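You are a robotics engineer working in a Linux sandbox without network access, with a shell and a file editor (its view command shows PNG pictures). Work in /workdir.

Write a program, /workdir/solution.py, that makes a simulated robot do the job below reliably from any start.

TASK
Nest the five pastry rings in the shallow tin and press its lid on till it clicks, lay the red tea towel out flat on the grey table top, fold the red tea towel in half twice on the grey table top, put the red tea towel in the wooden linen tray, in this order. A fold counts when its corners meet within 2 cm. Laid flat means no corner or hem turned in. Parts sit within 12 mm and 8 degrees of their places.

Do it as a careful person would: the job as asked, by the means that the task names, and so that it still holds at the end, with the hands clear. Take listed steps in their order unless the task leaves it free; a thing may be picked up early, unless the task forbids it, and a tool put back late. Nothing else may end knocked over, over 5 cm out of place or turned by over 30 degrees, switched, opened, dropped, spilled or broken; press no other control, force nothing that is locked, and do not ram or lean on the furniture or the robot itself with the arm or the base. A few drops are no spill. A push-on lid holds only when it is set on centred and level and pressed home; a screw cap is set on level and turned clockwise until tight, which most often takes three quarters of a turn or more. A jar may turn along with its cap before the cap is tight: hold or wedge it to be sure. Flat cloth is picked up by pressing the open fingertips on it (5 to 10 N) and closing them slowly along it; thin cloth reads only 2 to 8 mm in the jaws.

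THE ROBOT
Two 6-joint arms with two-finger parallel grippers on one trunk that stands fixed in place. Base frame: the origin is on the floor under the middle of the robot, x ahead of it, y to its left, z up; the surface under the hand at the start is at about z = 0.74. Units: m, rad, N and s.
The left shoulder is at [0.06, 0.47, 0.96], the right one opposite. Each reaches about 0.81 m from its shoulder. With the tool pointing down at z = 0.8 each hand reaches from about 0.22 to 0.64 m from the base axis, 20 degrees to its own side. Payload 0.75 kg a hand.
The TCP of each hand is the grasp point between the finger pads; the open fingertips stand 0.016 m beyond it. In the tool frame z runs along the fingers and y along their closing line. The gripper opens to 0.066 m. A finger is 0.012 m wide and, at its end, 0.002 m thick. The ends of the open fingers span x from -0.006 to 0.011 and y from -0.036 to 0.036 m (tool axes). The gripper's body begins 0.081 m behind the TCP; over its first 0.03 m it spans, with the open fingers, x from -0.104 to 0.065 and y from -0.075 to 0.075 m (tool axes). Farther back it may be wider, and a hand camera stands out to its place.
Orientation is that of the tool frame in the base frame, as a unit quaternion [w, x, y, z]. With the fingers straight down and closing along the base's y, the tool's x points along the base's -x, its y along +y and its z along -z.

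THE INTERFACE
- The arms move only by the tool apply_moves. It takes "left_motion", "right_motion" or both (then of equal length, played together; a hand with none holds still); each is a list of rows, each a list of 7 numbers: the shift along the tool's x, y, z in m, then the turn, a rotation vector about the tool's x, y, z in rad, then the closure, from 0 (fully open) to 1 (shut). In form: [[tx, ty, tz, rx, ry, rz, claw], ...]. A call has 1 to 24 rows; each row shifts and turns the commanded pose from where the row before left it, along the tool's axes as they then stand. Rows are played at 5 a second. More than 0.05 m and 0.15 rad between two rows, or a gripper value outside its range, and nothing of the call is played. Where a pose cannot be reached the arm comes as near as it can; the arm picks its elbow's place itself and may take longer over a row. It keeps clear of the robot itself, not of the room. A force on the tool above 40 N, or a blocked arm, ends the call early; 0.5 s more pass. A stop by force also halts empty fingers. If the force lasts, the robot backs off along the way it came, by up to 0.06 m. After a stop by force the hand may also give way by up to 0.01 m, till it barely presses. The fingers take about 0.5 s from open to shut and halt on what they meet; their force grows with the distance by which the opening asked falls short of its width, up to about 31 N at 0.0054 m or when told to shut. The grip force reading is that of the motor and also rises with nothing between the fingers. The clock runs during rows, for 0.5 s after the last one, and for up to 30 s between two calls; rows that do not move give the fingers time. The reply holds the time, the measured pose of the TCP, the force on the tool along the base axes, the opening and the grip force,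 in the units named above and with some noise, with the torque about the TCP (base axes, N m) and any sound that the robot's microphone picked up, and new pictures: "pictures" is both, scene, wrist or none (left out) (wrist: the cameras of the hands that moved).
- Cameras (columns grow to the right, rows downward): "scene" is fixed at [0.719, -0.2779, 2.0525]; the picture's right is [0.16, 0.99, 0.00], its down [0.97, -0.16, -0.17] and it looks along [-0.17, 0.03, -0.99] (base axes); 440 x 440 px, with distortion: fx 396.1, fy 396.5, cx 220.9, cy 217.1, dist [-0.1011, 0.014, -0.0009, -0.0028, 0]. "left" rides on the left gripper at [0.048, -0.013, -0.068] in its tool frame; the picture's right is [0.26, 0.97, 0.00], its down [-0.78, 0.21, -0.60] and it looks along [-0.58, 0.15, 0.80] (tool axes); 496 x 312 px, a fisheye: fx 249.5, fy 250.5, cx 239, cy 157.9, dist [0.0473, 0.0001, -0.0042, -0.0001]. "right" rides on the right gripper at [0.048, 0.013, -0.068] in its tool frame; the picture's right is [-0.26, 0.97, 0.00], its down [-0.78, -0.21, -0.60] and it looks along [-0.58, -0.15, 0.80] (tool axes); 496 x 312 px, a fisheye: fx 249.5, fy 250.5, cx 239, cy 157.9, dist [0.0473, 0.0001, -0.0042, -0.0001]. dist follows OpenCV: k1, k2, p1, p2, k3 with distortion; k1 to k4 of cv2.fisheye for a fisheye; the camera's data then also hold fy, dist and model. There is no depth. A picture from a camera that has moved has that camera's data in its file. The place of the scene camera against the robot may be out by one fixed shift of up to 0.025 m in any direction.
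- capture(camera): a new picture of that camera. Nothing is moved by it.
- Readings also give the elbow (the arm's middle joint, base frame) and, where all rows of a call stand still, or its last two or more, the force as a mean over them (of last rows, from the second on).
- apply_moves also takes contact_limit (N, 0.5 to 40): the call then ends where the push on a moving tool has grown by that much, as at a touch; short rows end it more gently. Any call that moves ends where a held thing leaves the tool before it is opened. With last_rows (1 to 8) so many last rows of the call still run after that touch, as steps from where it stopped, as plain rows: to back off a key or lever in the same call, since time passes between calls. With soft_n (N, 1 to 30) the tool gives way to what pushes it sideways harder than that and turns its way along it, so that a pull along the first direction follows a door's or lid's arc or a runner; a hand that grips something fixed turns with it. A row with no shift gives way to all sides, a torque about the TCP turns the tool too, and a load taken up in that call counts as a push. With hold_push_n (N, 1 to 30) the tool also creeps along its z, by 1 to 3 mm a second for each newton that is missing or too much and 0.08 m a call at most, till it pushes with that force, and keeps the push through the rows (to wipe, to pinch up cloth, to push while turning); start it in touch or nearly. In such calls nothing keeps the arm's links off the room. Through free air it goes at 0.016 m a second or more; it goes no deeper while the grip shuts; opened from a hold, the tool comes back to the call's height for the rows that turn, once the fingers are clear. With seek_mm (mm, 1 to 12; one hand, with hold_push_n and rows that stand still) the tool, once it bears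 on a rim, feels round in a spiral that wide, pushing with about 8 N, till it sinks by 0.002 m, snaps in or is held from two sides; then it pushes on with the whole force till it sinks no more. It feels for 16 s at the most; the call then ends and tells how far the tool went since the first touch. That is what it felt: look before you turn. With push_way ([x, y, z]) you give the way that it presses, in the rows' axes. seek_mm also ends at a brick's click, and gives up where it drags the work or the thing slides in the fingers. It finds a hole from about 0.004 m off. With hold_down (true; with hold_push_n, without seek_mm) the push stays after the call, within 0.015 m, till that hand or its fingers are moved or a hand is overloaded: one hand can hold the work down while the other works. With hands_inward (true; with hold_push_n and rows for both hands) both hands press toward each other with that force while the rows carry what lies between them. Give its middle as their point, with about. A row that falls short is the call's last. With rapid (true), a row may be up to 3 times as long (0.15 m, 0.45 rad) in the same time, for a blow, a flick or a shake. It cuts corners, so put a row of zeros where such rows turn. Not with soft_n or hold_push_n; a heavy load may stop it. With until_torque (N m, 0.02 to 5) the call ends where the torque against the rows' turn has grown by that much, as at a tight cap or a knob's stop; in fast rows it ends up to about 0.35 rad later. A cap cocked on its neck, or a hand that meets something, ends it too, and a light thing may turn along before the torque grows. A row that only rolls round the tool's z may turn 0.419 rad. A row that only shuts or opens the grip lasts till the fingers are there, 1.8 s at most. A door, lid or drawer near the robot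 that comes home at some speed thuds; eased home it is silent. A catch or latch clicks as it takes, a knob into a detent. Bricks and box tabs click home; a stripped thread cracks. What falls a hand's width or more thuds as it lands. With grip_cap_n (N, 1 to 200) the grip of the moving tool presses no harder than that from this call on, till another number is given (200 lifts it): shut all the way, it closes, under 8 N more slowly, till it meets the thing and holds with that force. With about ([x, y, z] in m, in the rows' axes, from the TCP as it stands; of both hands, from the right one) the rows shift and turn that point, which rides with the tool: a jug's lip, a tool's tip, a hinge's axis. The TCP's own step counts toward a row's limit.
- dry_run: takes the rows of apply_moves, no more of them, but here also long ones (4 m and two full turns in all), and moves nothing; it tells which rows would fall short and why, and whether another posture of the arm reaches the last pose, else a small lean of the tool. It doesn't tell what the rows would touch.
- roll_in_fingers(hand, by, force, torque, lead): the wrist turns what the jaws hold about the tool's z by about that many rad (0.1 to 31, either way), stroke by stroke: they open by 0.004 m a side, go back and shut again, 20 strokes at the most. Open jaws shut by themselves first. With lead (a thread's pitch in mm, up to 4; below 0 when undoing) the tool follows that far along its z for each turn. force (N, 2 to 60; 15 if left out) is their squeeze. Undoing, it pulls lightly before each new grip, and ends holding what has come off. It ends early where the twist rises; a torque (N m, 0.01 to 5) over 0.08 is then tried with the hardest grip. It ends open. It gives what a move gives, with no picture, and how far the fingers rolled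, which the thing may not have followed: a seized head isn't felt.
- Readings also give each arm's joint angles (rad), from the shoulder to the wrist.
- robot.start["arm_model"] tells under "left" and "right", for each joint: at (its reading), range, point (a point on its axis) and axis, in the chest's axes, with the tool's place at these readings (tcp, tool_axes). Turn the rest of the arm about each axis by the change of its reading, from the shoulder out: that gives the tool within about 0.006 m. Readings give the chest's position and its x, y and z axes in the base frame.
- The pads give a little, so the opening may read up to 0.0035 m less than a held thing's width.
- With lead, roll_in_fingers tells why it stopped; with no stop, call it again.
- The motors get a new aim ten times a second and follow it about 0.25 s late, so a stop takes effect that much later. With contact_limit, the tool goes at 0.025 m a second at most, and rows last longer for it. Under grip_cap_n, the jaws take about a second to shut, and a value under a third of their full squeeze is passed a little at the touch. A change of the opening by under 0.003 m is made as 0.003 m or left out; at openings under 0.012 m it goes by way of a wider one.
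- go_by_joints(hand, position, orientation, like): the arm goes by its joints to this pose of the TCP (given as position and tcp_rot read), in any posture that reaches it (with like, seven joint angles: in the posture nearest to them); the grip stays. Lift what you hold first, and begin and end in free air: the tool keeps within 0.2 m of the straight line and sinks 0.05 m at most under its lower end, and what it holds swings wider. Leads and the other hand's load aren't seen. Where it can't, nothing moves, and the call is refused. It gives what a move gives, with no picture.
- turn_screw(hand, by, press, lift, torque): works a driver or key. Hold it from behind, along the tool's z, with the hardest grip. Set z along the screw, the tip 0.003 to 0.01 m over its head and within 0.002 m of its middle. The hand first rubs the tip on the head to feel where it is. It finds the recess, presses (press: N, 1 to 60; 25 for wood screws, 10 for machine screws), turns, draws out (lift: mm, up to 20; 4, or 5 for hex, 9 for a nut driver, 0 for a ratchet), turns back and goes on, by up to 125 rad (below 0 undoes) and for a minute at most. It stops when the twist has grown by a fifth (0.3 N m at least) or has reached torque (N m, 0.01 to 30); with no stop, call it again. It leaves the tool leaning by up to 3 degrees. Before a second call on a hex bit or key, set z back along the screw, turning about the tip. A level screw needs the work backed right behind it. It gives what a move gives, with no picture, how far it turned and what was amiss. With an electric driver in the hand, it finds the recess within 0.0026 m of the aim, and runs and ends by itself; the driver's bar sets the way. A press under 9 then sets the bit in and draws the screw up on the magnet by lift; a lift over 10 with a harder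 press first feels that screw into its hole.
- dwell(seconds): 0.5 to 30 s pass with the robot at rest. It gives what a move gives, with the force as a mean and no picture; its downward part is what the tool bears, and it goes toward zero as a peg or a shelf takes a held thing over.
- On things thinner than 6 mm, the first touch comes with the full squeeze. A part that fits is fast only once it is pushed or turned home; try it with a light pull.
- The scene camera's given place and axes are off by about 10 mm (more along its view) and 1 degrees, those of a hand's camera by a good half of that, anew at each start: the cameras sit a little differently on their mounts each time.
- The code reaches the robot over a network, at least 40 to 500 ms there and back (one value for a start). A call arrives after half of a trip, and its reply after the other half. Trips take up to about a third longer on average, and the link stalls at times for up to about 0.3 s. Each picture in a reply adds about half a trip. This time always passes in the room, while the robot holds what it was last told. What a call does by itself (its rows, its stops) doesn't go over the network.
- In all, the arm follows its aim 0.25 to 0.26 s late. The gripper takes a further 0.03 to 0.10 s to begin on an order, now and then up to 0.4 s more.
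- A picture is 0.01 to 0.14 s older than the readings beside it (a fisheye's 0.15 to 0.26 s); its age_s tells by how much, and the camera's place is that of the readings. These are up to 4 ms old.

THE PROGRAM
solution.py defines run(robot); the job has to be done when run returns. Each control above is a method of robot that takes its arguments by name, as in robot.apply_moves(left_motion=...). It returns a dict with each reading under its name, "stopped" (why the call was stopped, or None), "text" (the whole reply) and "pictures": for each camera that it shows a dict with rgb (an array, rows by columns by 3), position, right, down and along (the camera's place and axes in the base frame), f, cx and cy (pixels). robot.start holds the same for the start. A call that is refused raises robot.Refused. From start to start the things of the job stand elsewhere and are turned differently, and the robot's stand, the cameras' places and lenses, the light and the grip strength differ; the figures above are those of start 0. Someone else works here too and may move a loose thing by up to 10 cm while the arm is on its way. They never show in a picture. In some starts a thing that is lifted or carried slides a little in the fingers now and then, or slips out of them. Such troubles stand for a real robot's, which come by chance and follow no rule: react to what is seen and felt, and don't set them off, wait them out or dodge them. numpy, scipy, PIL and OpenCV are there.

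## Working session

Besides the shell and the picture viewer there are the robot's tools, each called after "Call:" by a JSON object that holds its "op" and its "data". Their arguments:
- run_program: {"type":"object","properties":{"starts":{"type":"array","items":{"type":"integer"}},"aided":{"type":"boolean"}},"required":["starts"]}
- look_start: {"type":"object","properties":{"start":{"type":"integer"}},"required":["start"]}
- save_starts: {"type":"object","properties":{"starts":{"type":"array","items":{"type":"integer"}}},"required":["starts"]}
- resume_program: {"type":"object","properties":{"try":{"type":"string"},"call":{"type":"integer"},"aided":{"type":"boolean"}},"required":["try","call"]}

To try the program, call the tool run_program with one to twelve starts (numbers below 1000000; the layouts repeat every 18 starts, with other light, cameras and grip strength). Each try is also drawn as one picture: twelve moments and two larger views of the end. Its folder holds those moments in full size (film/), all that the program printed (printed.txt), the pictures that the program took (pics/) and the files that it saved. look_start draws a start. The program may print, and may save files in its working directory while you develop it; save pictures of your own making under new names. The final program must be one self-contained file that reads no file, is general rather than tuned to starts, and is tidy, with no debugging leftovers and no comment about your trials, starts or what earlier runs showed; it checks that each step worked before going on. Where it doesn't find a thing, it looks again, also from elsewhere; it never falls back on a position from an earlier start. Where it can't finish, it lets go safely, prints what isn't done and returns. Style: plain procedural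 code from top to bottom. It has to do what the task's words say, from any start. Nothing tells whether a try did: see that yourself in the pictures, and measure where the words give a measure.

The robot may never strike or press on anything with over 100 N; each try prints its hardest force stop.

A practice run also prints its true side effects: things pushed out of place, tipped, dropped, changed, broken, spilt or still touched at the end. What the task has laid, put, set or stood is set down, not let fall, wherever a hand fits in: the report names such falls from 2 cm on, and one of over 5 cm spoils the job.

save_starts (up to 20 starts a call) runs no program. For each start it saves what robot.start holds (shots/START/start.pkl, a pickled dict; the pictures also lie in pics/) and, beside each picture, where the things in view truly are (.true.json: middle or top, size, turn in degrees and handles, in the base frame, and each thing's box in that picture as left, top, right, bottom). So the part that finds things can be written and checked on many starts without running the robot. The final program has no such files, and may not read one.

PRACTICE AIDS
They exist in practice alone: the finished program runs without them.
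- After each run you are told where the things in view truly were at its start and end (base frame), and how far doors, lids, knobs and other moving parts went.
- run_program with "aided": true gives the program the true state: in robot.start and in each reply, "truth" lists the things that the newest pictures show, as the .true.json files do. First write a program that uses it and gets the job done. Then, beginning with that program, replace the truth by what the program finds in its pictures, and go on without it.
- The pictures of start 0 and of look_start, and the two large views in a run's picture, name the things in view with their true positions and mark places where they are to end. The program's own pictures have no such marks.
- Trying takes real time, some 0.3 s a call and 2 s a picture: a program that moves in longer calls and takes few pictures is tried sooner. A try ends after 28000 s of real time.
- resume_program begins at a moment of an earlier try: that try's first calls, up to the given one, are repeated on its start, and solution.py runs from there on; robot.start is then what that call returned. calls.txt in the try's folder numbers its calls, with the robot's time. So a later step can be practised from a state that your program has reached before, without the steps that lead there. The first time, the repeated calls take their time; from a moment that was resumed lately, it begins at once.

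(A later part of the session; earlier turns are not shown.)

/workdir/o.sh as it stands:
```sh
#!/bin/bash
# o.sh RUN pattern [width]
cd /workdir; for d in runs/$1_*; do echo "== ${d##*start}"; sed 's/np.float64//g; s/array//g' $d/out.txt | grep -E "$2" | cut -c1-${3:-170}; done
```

Call:
{"op": "run_program", "data": {"starts": [36,72,38,39,46,64,47,49,71,53,62,63], "aided": true}}

```text
start 36: the program ran to its end; ended at 242 s after 124 calls; force stops 0; side effects: linen tray was pushed out of place; gingham is still touched; picture: runs/129_start36/film.png
truly, at the start (base frame, m): shallow tin middle [0.339, 0.064, 0.759], turned 12.0 degrees; purple pastry ring middle [0.43, 0.159, 0.767], turned 83.0 degrees; blue pastry ring middle [0.223, 0.054, 0.767], turned -85.0 degrees; green pastry ring middle [0.226, 0.109, 0.767], turned 100.0 degrees; yellow pastry ring middle [0.298, 0.187, 0.767], turned 65.0 degrees; red pastry ring middle [0.439, 0.094, 0.767], turned 114.0 degrees; deep tin lid middle [0.594, 0.084, 0.772], turned 84.0 degrees; red tea towel middle [0.387, -0.171, 0.757], its own corners [[0.265, -0.097, 0.77], [0.3, -0.291, 0.741], [0.528, -0.259, 0.755], [0.511, -0.104, 0.741]], 25% lying open; grey table top top [0.548, -0.173, 0.74], turned -90.0 degrees; linen tray top [0.399, -0.49, 0.746], turned -100.0 degrees; pastry board middle [0.311, 0.111, 0.746], turned -85.0 degrees; wooden linen tray middle [0.399, -0.49, 0.757], turned -100.0 degrees; wooden coaster middle [0.548, 0.128, 0.744], turned -83.0 degrees
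truly, at the end (base frame, m): shallow tin middle [0.339, 0.064, 0.759], turned 12.0 degrees; purple pastry ring middle [0.43, 0.159, 0.767], turned 83.0 degrees; blue pastry ring middle [0.223, 0.054, 0.767], turned -85.0 degrees; green pastry ring middle [0.226, 0.109, 0.767], turned 100.0 degrees; yellow pastry ring middle [0.298, 0.187, 0.767], turned 65.0 degrees; red pastry ring middle [0.439, 0.094, 0.767], turned 114.0 degrees; deep tin lid middle [0.594, 0.084, 0.772], turned 84.0 degrees; red tea towel middle [0.454, -0.203, 0.743], its own corners [[0.258, -0.056, 0.76], [0.257, -0.34, 0.754], [0.7, -0.376, 0.744], [0.698, -0.025, 0.741]], 93% lying open; grey table top top [0.548, -0.173, 0.74], turned -90.0 degrees; linen tray top [0.392, -0.587, 0.746], turned -95.0 degrees; pastry board middle [0.311, 0.111, 0.746], turned -85.0 degrees; wooden linen tray middle [0.392, -0.587, 0.757], turned -95.0 degrees; wooden coaster middle [0.548, 0.128, 0.744], turned -83.0 degrees

start 72: the program ran to its end; ended at 260 s after 122 calls; force stops 0; side effects: linen tray was pushed out of place; gingham is still touched; picture: runs/129_start72/film.png
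truly, at the start (base frame, m): shallow tin middle [0.339, 0.064, 0.759], turned 12.0 degrees; purple pastry ring middle [0.43, 0.159, 0.767], turned 83.0 degrees; blue pastry ring middle [0.223, 0.054, 0.767], turned -85.0 degrees; green pastry ring middle [0.226, 0.109, 0.767], turned 100.0 degrees; yellow pastry ring middle [0.298, 0.187, 0.767], turned 65.0 degrees; red pastry ring middle [0.439, 0.094, 0.767], turned 114.0 degrees; deep tin lid middle [0.594, 0.084, 0.772], turned 84.0 degrees; red tea towel middle [0.387, -0.171, 0.757], its own corners [[0.265, -0.097, 0.77], [0.3, -0.291, 0.741], [0.528, -0.259, 0.755], [0.511, -0.104, 0.741]], 25% lying open; grey table top top [0.548, -0.173, 0.74], turned -90.0 degrees; linen tray top [0.399, -0.49, 0.746], turned -100.0 degrees; pastry board middle [0.311, 0.111, 0.746], turned -85.0 degrees; wooden coaster middle [0.548, 0.128, 0.744], turned -83.0 degrees; wooden linen tray middle [0.399, -0.49, 0.757], turned -100.0 degrees; blue washing tub middle [0.536, 0.331, 0.772], turned -89.0 degrees
truly, at the end (base frame, m): shallow tin middle [0.339, 0.064, 0.759], turned 12.0 degrees; purple pastry ring middle [0.43, 0.159, 0.767], turned 83.0 degrees; blue pastry ring middle [0.223, 0.054, 0.767], turned -85.0 degrees; green pastry ring middle [0.226, 0.109, 0.767], turned 100.0 degrees; yellow pastry ring middle [0.298, 0.187, 0.767], turned 65.0 degrees; red pastry ring middle [0.439, 0.094, 0.767], turned 114.0 degrees; deep tin lid middle [0.594, 0.084, 0.772], turned 84.0 degrees; red tea towel middle [0.454, -0.203, 0.743], its own corners [[0.26, -0.051, 0.76], [0.258, -0.347, 0.76], [0.701, -0.374, 0.741], [0.698, -0.024, 0.741]], 93% lying open; grey table top top [0.548, -0.173, 0.74], turned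 -90.0 degrees; linen tray top [0.392, -0.588, 0.746], turned -95.0 degrees; pastry board middle [0.311, 0.111, 0.746], turned -85.0 degrees; wooden linen tray middle [0.392, -0.588, 0.757], turned -95.0 degrees; wooden coaster middle [0.548, 0.128, 0.744], turned -83.0 degrees

start 38: the program ran to its end; ended at 237 s after 121 calls; force stops 0; side effects: linen tray was pushed out of place; gingham is still touched; picture: runs/129_start38/film.png
truly, at the start (base frame, m): shallow tin middle [0.259, 0.143, 0.759], turned 101.0 degrees; purple pastry ring middle [0.431, 0.162, 0.767], turned -24.0 degrees; blue pastry ring middle [0.413, 0.212, 0.767], turned 146.0 degrees; green pastry ring middle [0.266, 0.226, 0.767], turned 68.0 degrees; yellow pastry ring middle [0.345, 0.186, 0.767], turned -91.0 degrees; red pastry ring middle [0.366, 0.052, 0.767], turned 147.0 degrees; deep tin lid middle [0.546, 0.066, 0.773], turned -76.0 degrees; red tea towel middle [0.387, -0.171, 0.757], its own corners [[0.265, -0.097, 0.77], [0.3, -0.291, 0.741], [0.528, -0.259, 0.755], [0.511, -0.104, 0.741]], 25% lying open; grey table top top [0.548, -0.173, 0.74], turned -90.0 degrees; linen tray top [0.385, -0.451, 0.746], turned -92.0 degrees; pastry board middle [0.339, 0.131, 0.746], turned -91.0 degrees; wooden coaster middle [0.554, 0.122, 0.744], turned -100.0 degrees; wooden linen tray middle [0.385, -0.451, 0.757], turned -92.0 degrees; blue washing tub middle [0.568, 0.342, 0.772], turned -90.0 degrees
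truly, at the end (base frame, m): shallow tin middle [0.259, 0.143, 0.759], turned 101.0 degrees; purple pastry ring middle [0.431, 0.162, 0.767], turned -24.0 degrees; blue pastry ring middle [0.413, 0.212, 0.767], turned 146.0 degrees; green pastry ring middle [0.266, 0.226, 0.767], turned 68.0 degrees; yellow pastry ring middle [0.345, 0.186, 0.767], turned -91.0 degrees; red pastry ring middle [0.366, 0.052, 0.767], turned 147.0 degrees; deep tin lid middle [0.546, 0.066, 0.773], turned -76.0 degrees; red tea towel middle [0.472, -0.177, 0.742], its own corners [[0.26, -0.015, 0.756], [0.248, -0.308, 0.753], [0.72, -0.356, 0.745], [0.689, -0.016, 0.742]], 98% lying open; grey table top top [0.548, -0.173, 0.74], turned -90.0 degrees; linen tray top [0.385, -0.535, 0.746], turned -90.0 degrees; pastry board middle [0.339, 0.131, 0.746], turned -91.0 degrees; wooden linen tray middle [0.385, -0.535, 0.757], turned -90.0 degrees; wooden coaster middle [0.554, 0.122, 0.744], turned -100.0 degrees

start 39: the program ran to its end; ended at 271 s after 124 calls; force stops 0; side effects: linen tray was pushed out of place; gingham is still touched; picture: runs/129_start39/film.png
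truly, at the start (base frame, m): shallow tin middle [0.328, 0.092, 0.759], turned -90.0 degrees; purple pastry ring middle [0.382, 0.162, 0.767], turned -27.0 degrees; blue pastry ring middle [0.212, 0.119, 0.767], turned -48.0 degrees; green pastry ring middle [0.258, 0.227, 0.767], turned -80.0 degrees; yellow pastry ring middle [0.219, 0.047, 0.767], turned -6.0 degrees; red pastry ring middle [0.341, 0.226, 0.767], turned 83.0 degrees; deep tin lid middle [0.55, 0.166, 0.773], turned -95.0 degrees; red tea towel middle [0.387, -0.171, 0.757], its own corners [[0.265, -0.097, 0.77], [0.3, -0.291, 0.741], [0.526, -0.248, 0.761], [0.511, -0.104, 0.741]], 24% lying open; grey table top top [0.548, -0.173, 0.74], turned -90.0 degrees; linen tray top [0.4, -0.418, 0.746], turned -78.0 degrees; pastry board middle [0.328, 0.137, 0.746], turned -90.0 degrees; wooden linen tray middle [0.4, -0.418, 0.757], turned -78.0 degrees; wooden coaster middle [0.588, 0.133, 0.744], turned -73.0 degrees; blue washing tub middle [0.568, 0.342, 0.772], turned -90.0 degrees
truly, at the end (base frame, m): shallow tin middle [0.328, 0.092, 0.759], turned -90.0 degrees; purple pastry ring middle [0.382, 0.162, 0.767], turned -27.0 degrees; green pastry ring middle [0.258, 0.227, 0.767], turned -80.0 degrees; yellow pastry ring middle [0.219, 0.047, 0.767], turned -6.0 degrees; red pastry ring middle [0.341, 0.226, 0.767], turned 83.0 degrees; deep tin lid middle [0.55, 0.166, 0.773], turned -95.0 degrees; red tea towel middle [0.479, -0.161, 0.742], its own corners [[0.257, -0.021, 0.764], [0.256, -0.314, 0.756], [0.701, -0.33, 0.741], [0.688, 0.02, 0.741]], 95% lying open; grey table top top [0.548, -0.173, 0.74], turned -90.0 degrees; linen tray top [0.416, -0.554, 0.746], turned -83.0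 degrees; pastry board middle [0.328, 0.137, 0.746], turned -90.0 degrees; wooden linen tray middle [0.416, -0.554, 0.757], turned -83.0 degrees; wooden coaster middle [0.588, 0.133, 0.744], turned -73.0 degrees

start 46: the program ran to its end; ended at 227 s after 119 calls; force stops 0; side effects: linen tray was pushed out of place; gingham is still touched; picture: runs/129_start46/film.png
truly, at the start (base frame, m): shallow tin middle [0.297, 0.083, 0.757], turned -64.0 degrees; purple pastry ring middle [0.306, 0.219, 0.767], turned -155.0 degrees; blue pastry ring middle [0.301, 0.168, 0.767], turned -133.0 degrees; green pastry ring middle [0.281, 0.278, 0.767], turned -109.0 degrees; yellow pastry ring middle [0.389, 0.269, 0.767], turned 112.0 degrees; red pastry ring middle [0.476, 0.136, 0.767], turned -92.0 degrees; deep tin lid middle [0.636, 0.139, 0.773], turned -176.0 degrees; red tea towel middle [0.437, -0.121, 0.757], its own corners [[0.315, -0.048, 0.77], [0.35, -0.241, 0.741], [0.578, -0.209, 0.755], [0.561, -0.054, 0.741]], 25% lying open; grey table top top [0.598, -0.123, 0.74], turned -90.0 degrees; linen tray top [0.455, -0.428, 0.746], turned -114.0 degrees; pastry board middle [0.382, 0.183, 0.746], turned -92.0 degrees; wooden linen tray middle [0.455, -0.428, 0.757], turned -114.0 degrees
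truly, at the end (base frame, m): shallow tin middle [0.297, 0.083, 0.757], turned -64.0 degrees; purple pastry ring middle [0.306, 0.219, 0.767], turned -155.0 degrees; blue pastry ring middle [0.301, 0.168, 0.767], turned -133.0 degrees; green pastry ring middle [0.281, 0.278, 0.767], turned -109.0 degrees; yellow pastry ring middle [0.389, 0.269, 0.767], turned 112.0 degrees; red pastry ring middle [0.476, 0.136, 0.767], turned -92.0 degrees; deep tin lid middle [0.636, 0.139, 0.773], turned -176.0 degrees; red tea towel middle [0.507, -0.158, 0.743], its own corners [[0.287, -0.017, 0.764], [0.288, -0.303, 0.753], [0.76, -0.329, 0.741], [0.754, 0.023, 0.741]], 96% lying open; grey table top top [0.598, -0.123, 0.74], turned -90.0 degrees; linen tray top [0.433, -0.564, 0.746], turned -102.0 degrees; pastry board middle [0.382, 0.183, 0.746], turned -92.0 degrees; wooden linen tray middle [0.433, -0.564, 0.757], turned -102.0 degrees; wooden coaster middle [0.61, 0.193, 0.744], turned -71.0 degrees

start 64: the program ran to its end; ended at 229 s after 121 calls; force stops 0; side effects: linen tray was pushed out of place; gingham is still touched; picture: runs/129_start64/film.png
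truly, at the start (base frame, m): shallow tin middle [0.297, 0.083, 0.757], turned -64.0 degrees; purple pastry ring middle [0.306, 0.219, 0.767], turned -155.0 degrees; blue pastry ring middle [0.301, 0.168, 0.767], turned -133.0 degrees; green pastry ring middle [0.281, 0.278, 0.767], turned -109.0 degrees; yellow pastry ring middle [0.389, 0.269, 0.767], turned 112.0 degrees; red pastry ring middle [0.476, 0.136, 0.767], turned -92.0 degrees; deep tin lid middle [0.636, 0.139, 0.773], turned -176.0 degrees; red tea towel middle [0.437, -0.121, 0.757], its own corners [[0.315, -0.048, 0.77], [0.35, -0.241, 0.741], [0.578, -0.209, 0.755], [0.561, -0.054, 0.741]], 25% lying open; grey table top top [0.598, -0.123, 0.74], turned -90.0 degrees; linen tray top [0.455, -0.428, 0.746], turned -114.0 degrees; pastry board middle [0.382, 0.183, 0.746], turned -92.0 degrees; wooden coaster middle [0.61, 0.193, 0.744], turned -71.0 degrees
truly, at the end (base frame, m): shallow tin middle [0.297, 0.083, 0.757], turned -64.0 degrees; purple pastry ring middle [0.306, 0.219, 0.767], turned -155.0 degrees; blue pastry ring middle [0.301, 0.168, 0.767], turned -133.0 degrees; green pastry ring middle [0.281, 0.278, 0.767], turned -109.0 degrees; yellow pastry ring middle [0.389, 0.269, 0.767], turned 112.0 degrees; red pastry ring middle [0.476, 0.136, 0.767], turned -92.0 degrees; deep tin lid middle [0.636, 0.139, 0.773], turned -176.0 degrees; red tea towel middle [0.51, -0.148, 0.742], its own corners [[0.287, -0.016, 0.756], [0.28, -0.304, 0.758], [0.768, -0.313, 0.741], [0.753, 0.039, 0.741]], 98% lying open; grey table top top [0.598, -0.123, 0.74], turned -90.0 degrees; linen tray top [0.432, -0.569, 0.746], turned -101.0 degrees; pastry board middle [0.382, 0.183, 0.746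], turned -92.0 degrees; wooden linen tray middle [0.432, -0.569, 0.757], turned -101.0 degrees; wooden coaster middle [0.61, 0.193, 0.744], turned -71.0 degrees

start 47: the program ran to its end; ended at 233 s after 117 calls; force stops 0; side effects: gingham is still touched; picture: runs/129_start47/film.png
truly, at the start (base frame, m): shallow tin middle [0.332, 0.1, 0.759], turned 13.0 degrees; purple pastry ring middle [0.261, 0.174, 0.767], turned -63.0 degrees; blue pastry ring middle [0.249, 0.092, 0.767], turned -169.0 degrees; green pastry ring middle [0.375, 0.183, 0.767], turned -49.0 degrees; yellow pastry ring middle [0.377, 0.275, 0.762], turned -71.0 degrees; red pastry ring middle [0.484, 0.217, 0.767], turned 163.0 degrees; deep tin lid middle [0.629, 0.218, 0.771], turned -122.0 degrees; red tea towel middle [0.437, -0.121, 0.757], its own corners [[0.315, -0.047, 0.77], [0.35, -0.241, 0.741], [0.578, -0.209, 0.755], [0.561, -0.054, 0.741]], 25% lying open; grey table top top [0.598, -0.123, 0.74], turned -90.0 degrees; linen tray top [0.441, -0.479, 0.746], turned -88.0 degrees; pastry board middle [0.363, 0.165, 0.746], turned -92.0 degrees; wooden linen tray middle [0.441, -0.479, 0.757], turned -88.0 degrees; wooden coaster middle [0.583, 0.167, 0.744], turned -92.0 degrees
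truly, at the end (base frame, m): shallow tin middle [0.332, 0.1, 0.759], turned 13.0 degrees; purple pastry ring middle [0.261, 0.174, 0.767], turned -63.0 degrees; blue pastry ring middle [0.249, 0.092, 0.767], turned -169.0 degrees; green pastry ring middle [0.375, 0.183, 0.767], turned -49.0 degrees; yellow pastry ring middle [0.377, 0.275, 0.762], turned -71.0 degrees; red pastry ring middle [0.484, 0.217, 0.767], turned 163.0 degrees; deep tin lid middle [0.629, 0.218, 0.771], turned -122.0 degrees; red tea towel middle [0.508, -0.139, 0.742], its own corners [[0.29, 0.002, 0.762], [0.293, -0.286, 0.758], [0.763, -0.308, 0.741], [0.743, 0.041, 0.741]], 96% lying open; grey table top top [0.598, -0.123, 0.74], turned -90.0 degrees; linen tray top [0.443, -0.506, 0.746], turned -89.0 degrees; pastry board middle [0.363, 0.165, 0.746], turned -92.0 degrees; wooden linen tray middle [0.443, -0.506, 0.757], turned -89.0 degrees; wooden coaster middle [0.583, 0.167, 0.744], turned -92.0 degrees

start 49: the program ran to its end; ended at 238 s after 123 calls; force stops 0; side effects: linen tray was pushed out of place; gingham is still touched; picture: runs/129_start49/film.png
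truly, at the start (base frame, m): shallow tin middle [0.378, 0.142, 0.759], turned -90.0 degrees; purple pastry ring middle [0.451, 0.268, 0.767], turned 160.0 degrees; blue pastry ring middle [0.286, 0.187, 0.767], turned -111.0 degrees; green pastry ring middle [0.247, 0.089, 0.762], turned 102.0 degrees; yellow pastry ring middle [0.368, 0.223, 0.767], turned 149.0 degrees; red pastry ring middle [0.498, 0.116, 0.767], turned -30.0 degrees; deep tin lid middle [0.548, 0.223, 0.771], turned 54.0 degrees; red tea towel middle [0.437, -0.121, 0.757], its own corners [[0.315, -0.047, 0.77], [0.35, -0.241, 0.741], [0.578, -0.209, 0.755], [0.561, -0.054, 0.741]], 25% lying open; grey table top top [0.598, -0.123, 0.74], turned -90.0 degrees; linen tray top [0.452, -0.434, 0.746], turned -78.0 degrees; pastry board middle [0.378, 0.187, 0.746], turned -90.0 degrees; wooden coaster middle [0.588, 0.167, 0.744], turned -90.0 degrees; blue washing tub middle [0.63, 0.388, 0.772], turned -91.0 degrees; wooden linen tray middle [0.452, -0.434, 0.757], turned -78.0 degrees
truly, at the end (base frame, m): shallow tin middle [0.378, 0.142, 0.759], turned -90.0 degrees; purple pastry ring middle [0.451, 0.268, 0.767], turned 160.0 degrees; blue pastry ring middle [0.286, 0.187, 0.767], turned -111.0 degrees; green pastry ring middle [0.24, 0.096, 0.762], turned 102.0 degrees; yellow pastry ring middle [0.368, 0.223, 0.767], turned 149.0 degrees; red pastry ring middle [0.498, 0.116, 0.767], turned -30.0 degrees; deep tin lid middle [0.548, 0.223, 0.771], turned 54.0 degrees; red tea towel middle [0.509, -0.104, 0.742], its own corners [[0.283, 0.029, 0.77], [0.281, -0.266, 0.749], [0.77, -0.268, 0.744], [0.734, 0.065, 0.741]], 99% lying open; grey table top top [0.598, -0.123,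 0.74], turned -90.0 degrees; linen tray top [0.462, -0.501, 0.746], turned -80.0 degrees; pastry board middle [0.378, 0.187, 0.746], turned -90.0 degrees; wooden linen tray middle [0.462, -0.501, 0.757], turned -80.0 degrees; wooden coaster middle [0.588, 0.167, 0.744], turned -90.0 degrees

start 71: the program ran to its end; ended at 285 s after 121 calls; force stops 0; side effects: linen tray was pushed out of place; gingham is still touched; picture: runs/129_start71/film.png
truly, at the start (base frame, m): shallow tin middle [0.351, 0.115, 0.759], turned -113.0 degrees; purple pastry ring middle [0.408, 0.264, 0.767], turned 93.0 degrees; blue pastry ring middle [0.311, 0.223, 0.767], turned -107.0 degrees; green pastry ring middle [0.323, 0.294, 0.763], turned 176.0 degrees; yellow pastry ring middle [0.264, 0.131, 0.767], turned 3.0 degrees; red pastry ring middle [0.47, 0.163, 0.767], turned -60.0 degrees; deep tin lid middle [0.577, 0.113, 0.772], turned -107.0 degrees; red tea towel middle [0.437, -0.121, 0.757], its own corners [[0.315, -0.047, 0.77], [0.35, -0.241, 0.741], [0.578, -0.209, 0.755], [0.561, -0.054, 0.741]], 25% lying open; grey table top top [0.598, -0.123, 0.74], turned -90.0 degrees; linen tray top [0.403, -0.376, 0.746], turned -85.0 degrees; pastry board middle [0.378, 0.187, 0.746], turned -90.0 degrees; wooden linen tray middle [0.403, -0.376, 0.757], turned -85.0 degrees
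truly, at the end (base frame, m): shallow tin middle [0.351, 0.115, 0.759], turned -113.0 degrees; purple pastry ring middle [0.408, 0.264, 0.767], turned 93.0 degrees; blue pastry ring middle [0.311, 0.223, 0.767], turned -107.0 degrees; green pastry ring middle [0.323, 0.294, 0.763], turned 176.0 degrees; yellow pastry ring middle [0.264, 0.131, 0.767], turned 3.0 degrees; red pastry ring middle [0.47, 0.163, 0.767], turned -60.0 degrees; deep tin lid middle [0.577, 0.113, 0.772], turned -107.0 degrees; red tea towel middle [0.508, -0.12, 0.742], its own corners [[0.289, 0.017, 0.763], [0.289, -0.27, 0.75], [0.769, -0.285, 0.741], [0.749, 0.067, 0.741]], 98% lying open; grey table top top [0.598, -0.123, 0.74], turned -90.0 degrees; linen tray top [0.413, -0.497, 0.746], turned -87.0 degrees; pastry board middle [0.378, 0.187, 0.746], turned -90.0 degrees; wooden linen tray middle [0.413, -0.497, 0.757], turned -87.0 degrees; wooden coaster middle [0.607, 0.166, 0.744], turned -96.0 degrees

start 53: the program ran to its end; ended at 260 s after 119 calls; force stops 0; side effects: linen tray was pushed out of place; gingham is still touched; picture: runs/129_start53/film.png
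truly, at the start (base frame, m): shallow tin middle [0.351, 0.115, 0.759], turned -113.0 degrees; purple pastry ring middle [0.408, 0.264, 0.767], turned 93.0 degrees; blue pastry ring middle [0.311, 0.223, 0.767], turned -107.0 degrees; green pastry ring middle [0.323, 0.294, 0.763], turned 176.0 degrees; yellow pastry ring middle [0.264, 0.131, 0.767], turned 3.0 degrees; red pastry ring middle [0.47, 0.163, 0.767], turned -60.0 degrees; deep tin lid middle [0.577, 0.113, 0.772], turned -107.0 degrees; red tea towel middle [0.437, -0.121, 0.757], its own corners [[0.315, -0.047, 0.77], [0.35, -0.241, 0.741], [0.578, -0.209, 0.755], [0.561, -0.054, 0.741]], 25% lying open; grey table top top [0.598, -0.123, 0.74], turned -90.0 degrees; linen tray top [0.403, -0.376, 0.746], turned -85.0 degrees; pastry board middle [0.378, 0.187, 0.746], turned -90.0 degrees; wooden linen tray middle [0.403, -0.376, 0.757], turned -85.0 degrees
truly, at the end (base frame, m): shallow tin middle [0.351, 0.115, 0.759], turned -113.0 degrees; purple pastry ring middle [0.408, 0.264, 0.767], turned 93.0 degrees; blue pastry ring middle [0.311, 0.223, 0.767], turned -107.0 degrees; green pastry ring middle [0.323, 0.294, 0.763], turned 176.0 degrees; yellow pastry ring middle [0.264, 0.131, 0.767], turned 3.0 degrees; red pastry ring middle [0.47, 0.163, 0.767], turned -60.0 degrees; deep tin lid middle [0.577, 0.113, 0.772], turned -107.0 degrees; red tea towel middle [0.505, -0.127, 0.742], its own corners [[0.283, 0.014, 0.764], [0.289, -0.271, 0.756], [0.759, -0.3, 0.741], [0.75, 0.051, 0.741]], 98% lying open; grey table top top [0.598, -0.123, 0.74], turned -90.0 degrees; linen tray top [0.413, -0.499, 0.746], turned -88.0 degrees; pastry board middle [0.378, 0.187, 0.746], turned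 -90.0 degrees; wooden linen tray middle [0.413, -0.499, 0.757], turned -88.0 degrees; wooden coaster middle [0.607, 0.166, 0.744], turned -96.0 degrees

start 62: the program ran to its end; ended at 268 s after 119 calls; force stops 0; side effects: linen tray was pushed out of place; gingham is still touched; picture: runs/129_start62/film.png
truly, at the start (base frame, m): shallow tin middle [0.366, 0.179, 0.759], turned -88.0 degrees; purple pastry ring middle [0.493, 0.307, 0.767], turned 92.0 degrees; blue pastry ring middle [0.278, 0.152, 0.767], turned 23.0 degrees; green pastry ring middle [0.437, 0.336, 0.762], turned 56.0 degrees; yellow pastry ring middle [0.27, 0.272, 0.767], turned -86.0 degrees; red pastry ring middle [0.499, 0.171, 0.767], turned -44.0 degrees; deep tin lid middle [0.632, 0.175, 0.773], turned -2.0 degrees; red tea towel middle [0.437, -0.071, 0.757], its own corners [[0.315, 0.003, 0.77], [0.35, -0.191, 0.741], [0.578, -0.159, 0.755], [0.561, -0.004, 0.741]], 25% lying open; grey table top top [0.598, -0.073, 0.74], turned -90.0 degrees; linen tray top [0.421, -0.427, 0.746], turned -108.0 degrees; pastry board middle [0.364, 0.224, 0.746], turned -88.0 degrees; wooden coaster middle [0.572, 0.179, 0.744], turned -100.0 degrees; wooden linen tray middle [0.421, -0.427, 0.757], turned -108.0 degrees; blue washing tub middle [0.64, 0.438, 0.772], turned -89.0 degrees
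truly, at the end (base frame, m): shallow tin middle [0.366, 0.179, 0.759], turned -88.0 degrees; purple pastry ring middle [0.493, 0.307, 0.767], turned 92.0 degrees; blue pastry ring middle [0.278, 0.152, 0.767], turned 23.0 degrees; green pastry ring middle [0.437, 0.336, 0.762], turned 56.0 degrees; yellow pastry ring middle [0.27, 0.272, 0.767], turned -86.0 degrees; red pastry ring middle [0.499, 0.171, 0.767], turned -44.0 degrees; deep tin lid middle [0.632, 0.175, 0.773], turned -2.0 degrees; red tea towel middle [0.513, -0.089, 0.742], its own corners [[0.29, 0.05, 0.764], [0.288, -0.237, 0.751], [0.77, -0.258, 0.741], [0.757, 0.095, 0.741]], 99% lying open; grey table top top [0.598, -0.073, 0.74], turned -90.0 degrees; linen tray top [0.41, -0.502, 0.746], turned -104.0 degrees; pastry board middle [0.364, 0.224, 0.746], turned -88.0 degrees; wooden linen tray middle [0.41, -0.502, 0.757], turned -104.0 degrees; wooden coaster middle [0.572, 0.179, 0.744], turned -100.0 degrees

start 63: the program ran to its end; ended at 226 s after 120 calls; force stops 0; side effects: gingham is still touched; picture: runs/129_start63/film.png
truly, at the start (base frame, m): shallow tin middle [0.371, 0.085, 0.757], turned -116.0 degrees; purple pastry ring middle [0.408, 0.191, 0.767], turned 13.0 degrees; blue pastry ring middle [0.28, 0.094, 0.767], turned -166.0 degrees; green pastry ring middle [0.308, 0.259, 0.767], turned -14.0 degrees; yellow pastry ring middle [0.332, 0.179, 0.767], turned -163.0 degrees; red pastry ring middle [0.502, 0.132, 0.767], turned 20.0 degrees; deep tin lid middle [0.632, 0.151, 0.772], turned -173.0 degrees; red tea towel middle [0.437, -0.121, 0.757], its own corners [[0.315, -0.047, 0.77], [0.35, -0.241, 0.741], [0.578, -0.209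, 0.755], [0.561, -0.054, 0.741]], 25% lying open; grey table top top [0.598, -0.123, 0.74], turned -90.0 degrees; linen tray top [0.411, -0.522, 0.746], turned -81.0 degrees; pastry board middle [0.378, 0.187, 0.746], turned -90.0 degrees
truly, at the end (base frame, m): shallow tin middle [0.371, 0.085, 0.757], turned -116.0 degrees; purple pastry ring middle [0.408, 0.191, 0.767], turned 13.0 degrees; yellow pastry ring middle [0.332, 0.179, 0.767], turned -163.0 degrees; red pastry ring middle [0.502, 0.132, 0.767], turned 20.0 degrees; deep tin lid middle [0.632, 0.151, 0.772], turned -173.0 degrees; red tea towel middle [0.494, -0.15, 0.742], its own corners [[0.288, -0.015, 0.765], [0.278, -0.307, 0.758], [0.752, -0.31, 0.744], [0.731, 0.04, 0.741]], 96% lying open; grey table top top [0.598, -0.123, 0.74], turned -90.0 degrees; linen tray top [0.416, -0.546, 0.746], turned -82.0 degrees; pastry board middle [0.378, 0.187, 0.746], turned -90.0 degrees; wooden linen tray middle [0.416, -0.546, 0.757], turned -82.0 degrees; wooden coaster middle [0.62, 0.2, 0.744], turned -119.0 degrees
```

```bash
cd /workdir && ./o.sh 129 'THROW|Error' 170 | head -120
```

```text
== 36
[119.5] THROW 0 v 0 far 0.575 slant 0.020 dt 2.3 reach [153, 149] end [513, 499] y [-160, 192] open 0.97
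[137.1] THROW 1 v 1 far 0.575 slant 0.020 dt 2.3 reach [159, 154] end [515, 499] y [-160, 193] open 0.98
[154.7] THROW 2 v 2 far 0.575 slant 0.020 dt 2.3 reach [137, 142] end [501, 496] y [-171, 182] open 0.96
[172.4] THROW 3 v 3 far 0.575 slant 0.020 dt 2.4 reach [139, 143] end [503, 498] y [-171, 181] open 0.96
[189.9] THROW 4 v 0 far 0.575 slant 0.020 dt 2.3 reach [130, 150] end [510, 500] y [-163, 189] open 0.98
[207.2] THROW 5 v 1 far 0.575 slant 0.020 dt 2.4 reach [157, 151] end [514, 498] y [-163, 189] open 0.97
[224.5] THROW 6 v 2 far 0.575 slant 0.020 dt 2.4 reach [120, 134] end [482, 490] y [-178, 173] open 0.94
[241.9] THROW 7 v 3 far 0.575 slant 0.020 dt 2.5 reach [123, 124] end [485, 483] y [-176, 175] open 0.93
== 38
[117.6] THROW 0 v 2 far 0.595 slant 0.020 dt 2.5 reach [12, 90] end [394, 473] y [-203, 137] open 0.83
[134.9] THROW 1 v 3 far 0.595 slant 0.020 dt 2.4 reach [84, 123] end [466, 498] y [-205, 145] open 0.92
[152.1] THROW 2 v 0 far 0.595 slant 0.020 dt 2.3 reach [129, 139] end [507, 510] y [-186, 165] open 0.98
[169.6] THROW 3 v 1 far 0.595 slant 0.020 dt 2.4 reach [111, 112] end [497, 482] y [-203, 129] open 0.97
[186.6] THROW 4 v 2 far 0.595 slant 0.020 dt 2.4 reach [74, 103] end [470, 478] y [-203, 130] open 0.92
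[203.5] THROW 5 v 3 far 0.595 slant 0.020 dt 2.3 reach [106, 114] end [496, 493] y [-202, 132] open 0.97
[220.1] THROW 6 v 0 far 0.595 slant 0.020 dt 2.4 reach [132, 110] end [505, 484] y [-189, 142] open 0.98
[237.0] THROW 7 v 1 far 0.595 slant 0.020 dt 2.4 reach [134, 119] end [505, 474] y [-190, 150] open 0.98
== 39
[135.9] THROW 0 v 3 far 0.610 slant 0.020 dt 2.6 reach [108, 119] end [505, 509] y [-180, 171] open 0.96
[155.7] THROW 1 v 0 far 0.610 slant 0.020 dt 2.5 reach [132, 132] end [520, 509] y [-167, 185] open 0.97
[175.7] THROW 2 v 1 far 0.610 slant 0.020 dt 2.5 reach [124, 107] end [523, 469] y [-156, 190] open 0.94
[196.1] THROW 3 v 2 far 0.610 slant 0.020 dt 2.8 reach [116, 132] end [516, 510] y [-173, 182] open 0.98
[215.5] THROW 4 v 3 far 0.610 slant 0.020 dt 2.7 reach [124, 104] end [520, 471] y [-170, 176] open 0.96
[233.7] THROW 5 v 0 far 0.610 slant 0.020 dt 2.5 reach [98, 132] end [493, 508] y [-153, 195] open 0.96
[252.2] THROW 6 v 1 far 0.610 slant 0.020 dt 2.6 reach [109, 128] end [487, 509] y [-157, 191] open 0.95
[270.7] THROW 7 v 2 far 0.610 slant 0.020 dt 2.6 reach [108, 109] end [486, 473] y [-167, 183] open 0.95
== 46
[114.6] THROW 0 v 2 far 0.607 slant 0.020 dt 2.3 reach [151, 141] end [509, 493] y [-155, 197] open 0.95
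[130.6] THROW 1 v 3 far 0.607 slant 0.020 dt 2.3 reach [158, 157] end [509, 497] y [-159, 194] open 0.95
[146.6] THROW 2 v 0 far 0.607 slant 0.020 dt 2.2 reach [157, 162] end [510, 499] y [-163, 190] open 0.95
[162.4] THROW 3 v 1 far 0.607 slant 0.020 dt 2.3 reach [162, 171] end [514, 502] y [-165, 188] open 0.96
[178.4] THROW 4 v 2 far 0.607 slant 0.020 dt 2.4 reach [150, 145] end [514, 498] y [-156, 196] open 0.96
[194.5] THROW 5 v 3 far 0.607 slant 0.020 dt 2.6 reach [145, 142] end [509, 497] y [-161, 191] open 0.95
[210.4] THROW 6 v 0 far 0.607 slant 0.020 dt 2.4 reach [152, 167] end [514, 505] y [-168, 184] open 0.96
[226.4] THROW 7 v 1 far 0.607 slant 0.020 dt 2.4 reach [157, 171] end [513, 507] y [-171, 181] open 0.96
== 47
[113.5] THROW 0 v 3 far 0.625 slant 0.020 dt 2.4 reach [134, 104] end [513, 479] y [-154, 193] open 0.95
[130.8] THROW 1 v 0 far 0.625 slant 0.020 dt 2.6 reach [150, 148] end [523, 507] y [-157, 195] open 0.99
[147.9] THROW 2 v 1 far 0.625 slant 0.020 dt 2.4 reach [150, 129] end [523, 501] y [-147, 205] open 0.99
[165.6] THROW 3 v 2 far 0.625 slant 0.020 dt 2.4 reach [134, 105] end [516, 479] y [-151, 196] open 0.95
[182.4] THROW 4 v 3 far 0.625 slant 0.020 dt 2.4 reach [137, 125] end [514, 498] y [-154, 195] open 0.97
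[199.1] THROW 5 v 0 far 0.625 slant 0.020 dt 2.3 reach [141, 155] end [521, 506] y [-159, 193] open 0.99
[215.7] THROW 6 v 1 far 0.625 slant 0.020 dt 2.4 reach [166, 147] end [524, 502] y [-149, 204] open 0.99
[232.5] THROW 7 v 2 far 0.625 slant 0.020 dt 2.3 reach [134, 116] end [513, 493] y [-165, 184] open 0.96
== 49
[119.7] THROW 0 v 1 far 0.639 slant 0.020 dt 2.4 reach [150, 120] end [529, 472] y [-153, 191] open 0.95
[136.9] THROW 1 v 2 far 0.639 slant 0.020 dt 2.3 reach [146, 142] end [530, 513] y [-153, 199] open 0.98
[153.9] THROW 2 v 3 far 0.639 slant 0.020 dt 2.3 reach [151, 135] end [533, 513] y [-150, 202] open 0.99
[170.8] THROW 3 v 0 far 0.639 slant 0.020 dt 2.5 reach [132, 144] end [530, 512] y [-152, 200] open 0.98
[188.4] THROW 4 v 1 far 0.639 slant 0.020 dt 2.7 reach [145, 120] end [530, 473] y [-150, 195] open 0.95
[204.8] THROW 5 v 2 far 0.639 slant 0.020 dt 2.4 reach [150, 110] end [531, 512] y [-153, 200] open 0.98
[221.2] THROW 6 v 3 far 0.639 slant 0.020 dt 2.4 reach [147, 117] end [530, 490] y [-147, 186] open 0.97
[237.6] THROW 7 v 0 far 0.639 slant 0.020 dt 2.5 reach [150, 128] end [531, 495] y [-153, 180] open 0.99
== 53
[128.6] THROW 0 v 1 far 0.627 slant 0.020 dt 2.6 reach [153, 158] end [520, 514] y [-174, 178] open 0.96
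[147.9] THROW 1 v 2 far 0.627 slant 0.020 dt 2.5 reach [121, 137] end [520, 512] y [-172, 180] open 0.97
[167.2] THROW 2 v 3 far 0.627 slant 0.020 dt 2.6 reach [127, 157] end [520, 516] y [-178, 174] open 0.97
[186.7] THROW 3 v 0 far 0.627 slant 0.020 dt 2.5 reach [155, 146] end [522, 515] y [-175, 177] open 0.97
[205.5] THROW 4 v 1 far 0.627 slant 0.020 dt 2.6 reach [154, 159] end [521, 513] y [-175, 176] open 0.97
[223.6] THROW 5 v 2 far 0.627 slant 0.020 dt 2.6 reach [126, 152] end [516, 514] y [-180, 172] open 0.98
[241.4] THROW 6 v 3 far 0.627 slant 0.020 dt 2.7 reach [123, 148] end [521, 514] y [-174, 177] open 0.98
[259.5] THROW 7 v 0 far 0.627 slant 0.020 dt 2.6 reach [146, 154] end [522, 513] y [-174, 177] open 0.98
== 62
[130.4] THROW 0 v 2 far 0.650 slant 0.005 dt 2.8 reach [123, 95] end [508, 486] y [-183, 164] open 0.95
[150.8] THROW 1 v 3 far 0.650 slant 0.005 dt 2.8 reach [56, 63] end [458, 463] y [-189, 162] open 0.86
[171.3] THROW 2 v 0 far 0.650 slant 0.005 dt 2.6 reach [129, 132] end [513, 511] y [-178, 174] open 0.97
[191.8] THROW 3 v 1 far 0.650 slant 0.005 dt 2.6 reach [111, 121] end [515, 479] y [-173, 177] open 0.96
[211.6] THROW 4 v 2 far 0.650 slant 0.005 dt 2.7 reach [113, 97] end [507, 500] y [-187, 163] open 0.97
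[230.0] THROW 5 v 3 far 0.650 slant 0.005 dt 2.8 reach [117, 114] end [510, 508] y [-186, 165] open 0.98
[248.7] THROW 6 v 0 far 0.650 slant 0.005 dt 2.8 reach [133, 131] end [519, 508] y [-170, 182] open 0.99
[267.2] THROW 7 v 1 far 0.650 slant 0.005 dt 2.9 reach [142, 119] end [520, 507] y [-163, 190] open 0.99
== 63
[113.1] THROW 0 v 3 far 0.608 slant 0.020 dt 2.3 reach [160, 146] end [525, 509] y [-155, 195] open 0.98
[129.3] THROW 1 v 0 far 0.608 slant 0.020 dt 2.4 reach [154, 157] end [524, 512] y [-165, 188] open 0.98
[145.3] THROW 2 v 1 far 0.608 slant 0.020 dt 2.2 reach [174, 154] end [527, 508] y [-153, 200] open 0.99
[161.8] THROW 3 v 2 far 0.608 slant 0.020 dt 2.3 reach [147, 127] end [512, 492] y [-156, 195] open 0.95
[178.1] THROW 4 v 3 far 0.608 slant 0.020 dt 2.5 reach [148, 131] end [513, 496] y [-156, 195] open 0.98
[193.9] THROW 5 v 0 far 0.608 slant 0.020 dt 2.3 reach [165, 153] end [526, 508] y [-158, 195] open 0.98
[210.0] THROW 6 v 1 far 0.608 slant 0.020 dt 2.6 reach [167, 158] end [525, 507] y [-160, 193] open 0.97
[226.3] THROW 7 v 2 far 0.608 slant 0.020 dt 2.3 reach [144, 123] end [509, 488] y [-154, 196] open 0.96
== 64
[116.9] THROW 0 v 0 far 0.605 slant 0.020 dt 2.6 reach [174, 165] end [526, 511] y [-152, 199] open 0.99
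[133.1] THROW 1 v 1 far 0.605 slant 0.020 dt 2.6 reach [168, 170] end [526, 513] y [-158, 195] open 0.98
[149.5] THROW 2 v 2 far 0.605 slant 0.020 dt 2.3 reach [128, 126] end [490, 486] y [-162, 189] open 0.92
[165.7] THROW 3 v 3 far 0.605 slant 0.020 dt 2.3 reach [167, 162] end [526, 508] y [-151, 201] open 0.99
[181.7] THROW 4 v 0 far 0.605 slant 0.020 dt 2.4 reach [172, 165] end [525, 509] y [-153, 200] open 0.99
[197.4] THROW 5 v 1 far 0.605 slant 0.020 dt 2.4 reach [170, 171] end [525, 512] y [-157, 196] open 0.99
[213.3] THROW 6 v 2 far 0.605 slant 0.020 dt 2.3 reach [152, 139] end [514, 496] y [-150, 201] open 0.97
[229.1] THROW 7 v 3 far 0.605 slant 0.020 dt 2.4 reach [155, 157] end [523, 508] y [-155, 197] open 0.98
== 71
[138.7] THROW 0 v 3 far 0.629 slant 0.020 dt 2.6 reach [139, 146] end [519, 507] y [-166, 185] open 0.97
[159.8] THROW 1 v 0 far 0.629 slant 0.020 dt 2.6 reach [147, 157] end [521, 511] y [-173, 180] open 0.96
[181.7] THROW 2 v 1 far 0.629 slant 0.020 dt 2.8 reach [158, 156] end [522, 511] y [-170, 182] open 0.97
[204.0] THROW 3 v 2 far 0.629 slant 0.020 dt 2.7 reach [142, 99] end [525, 494] y [-164, 185] open 0.96
[224.6] THROW 4 v 3 far 0.629 slant 0.020 dt 3.1 reach [147, 139] end [526, 510] y [-163, 189] open 0.97
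[244.5] THROW 5 v 0 far 0.629 slant 0.020 dt 2.9 reach [157, 157] end [526, 513] y [-165, 186] open 0.97
[264.0] THROW 6 v 1 far 0.629 slant 0.020 dt 3.0 reach [153, 154] end [528, 512] y [-165, 186] open 0.97
[283.8] THROW 7 v 2 far 0.629 slant 0.020 dt 2.9 reach [140, 127] end [530, 510] y [-159, 193] open 0.98
== 72
[126.9] THROW 0 v 0 far 0.575 slant 0.020 dt 2.7 reach [151, 143] end [512, 496] y [-159, 193] open 0.96
[146.3] THROW 1 v 1 far 0.575 slant 0.020 dt 2.5 reach [152, 146] end [513, 500] y [-163, 189] open 0.97
[165.9] THROW 2 v 2 far 0.575 slant 0.020 dt 2.6 reach [120, 112] end [480, 471] y [-171, 181] open 0.9
[185.8] THROW 3 v 3 far 0.575 slant 0.020 dt 2.6 reach [121, 126] end [482, 485] y [-180, 172] open 0.91
[204.6] THROW 4 v 0 far 0.575 slant 0.020 dt 2.5 reach [143, 145] end [509, 500] y [-169, 183] open 0.96
[223.1] THROW 5 v 1 far 0.575 slant 0.020 dt 2.5 reach [139, 154] end [505, 503] y [-174, 179] open 0.97
[241.2] THROW 6 v 2 far 0.575 slant 0.020 dt 2.4 reach [113, 123] end [475, 480] y [-172, 180] open 0.9
[259.7] THROW 7 v 3 far 0.575 slant 0.020 dt 2.5 reach [126, 123] end [486, 483] y [-174, 176] open 0.93
```

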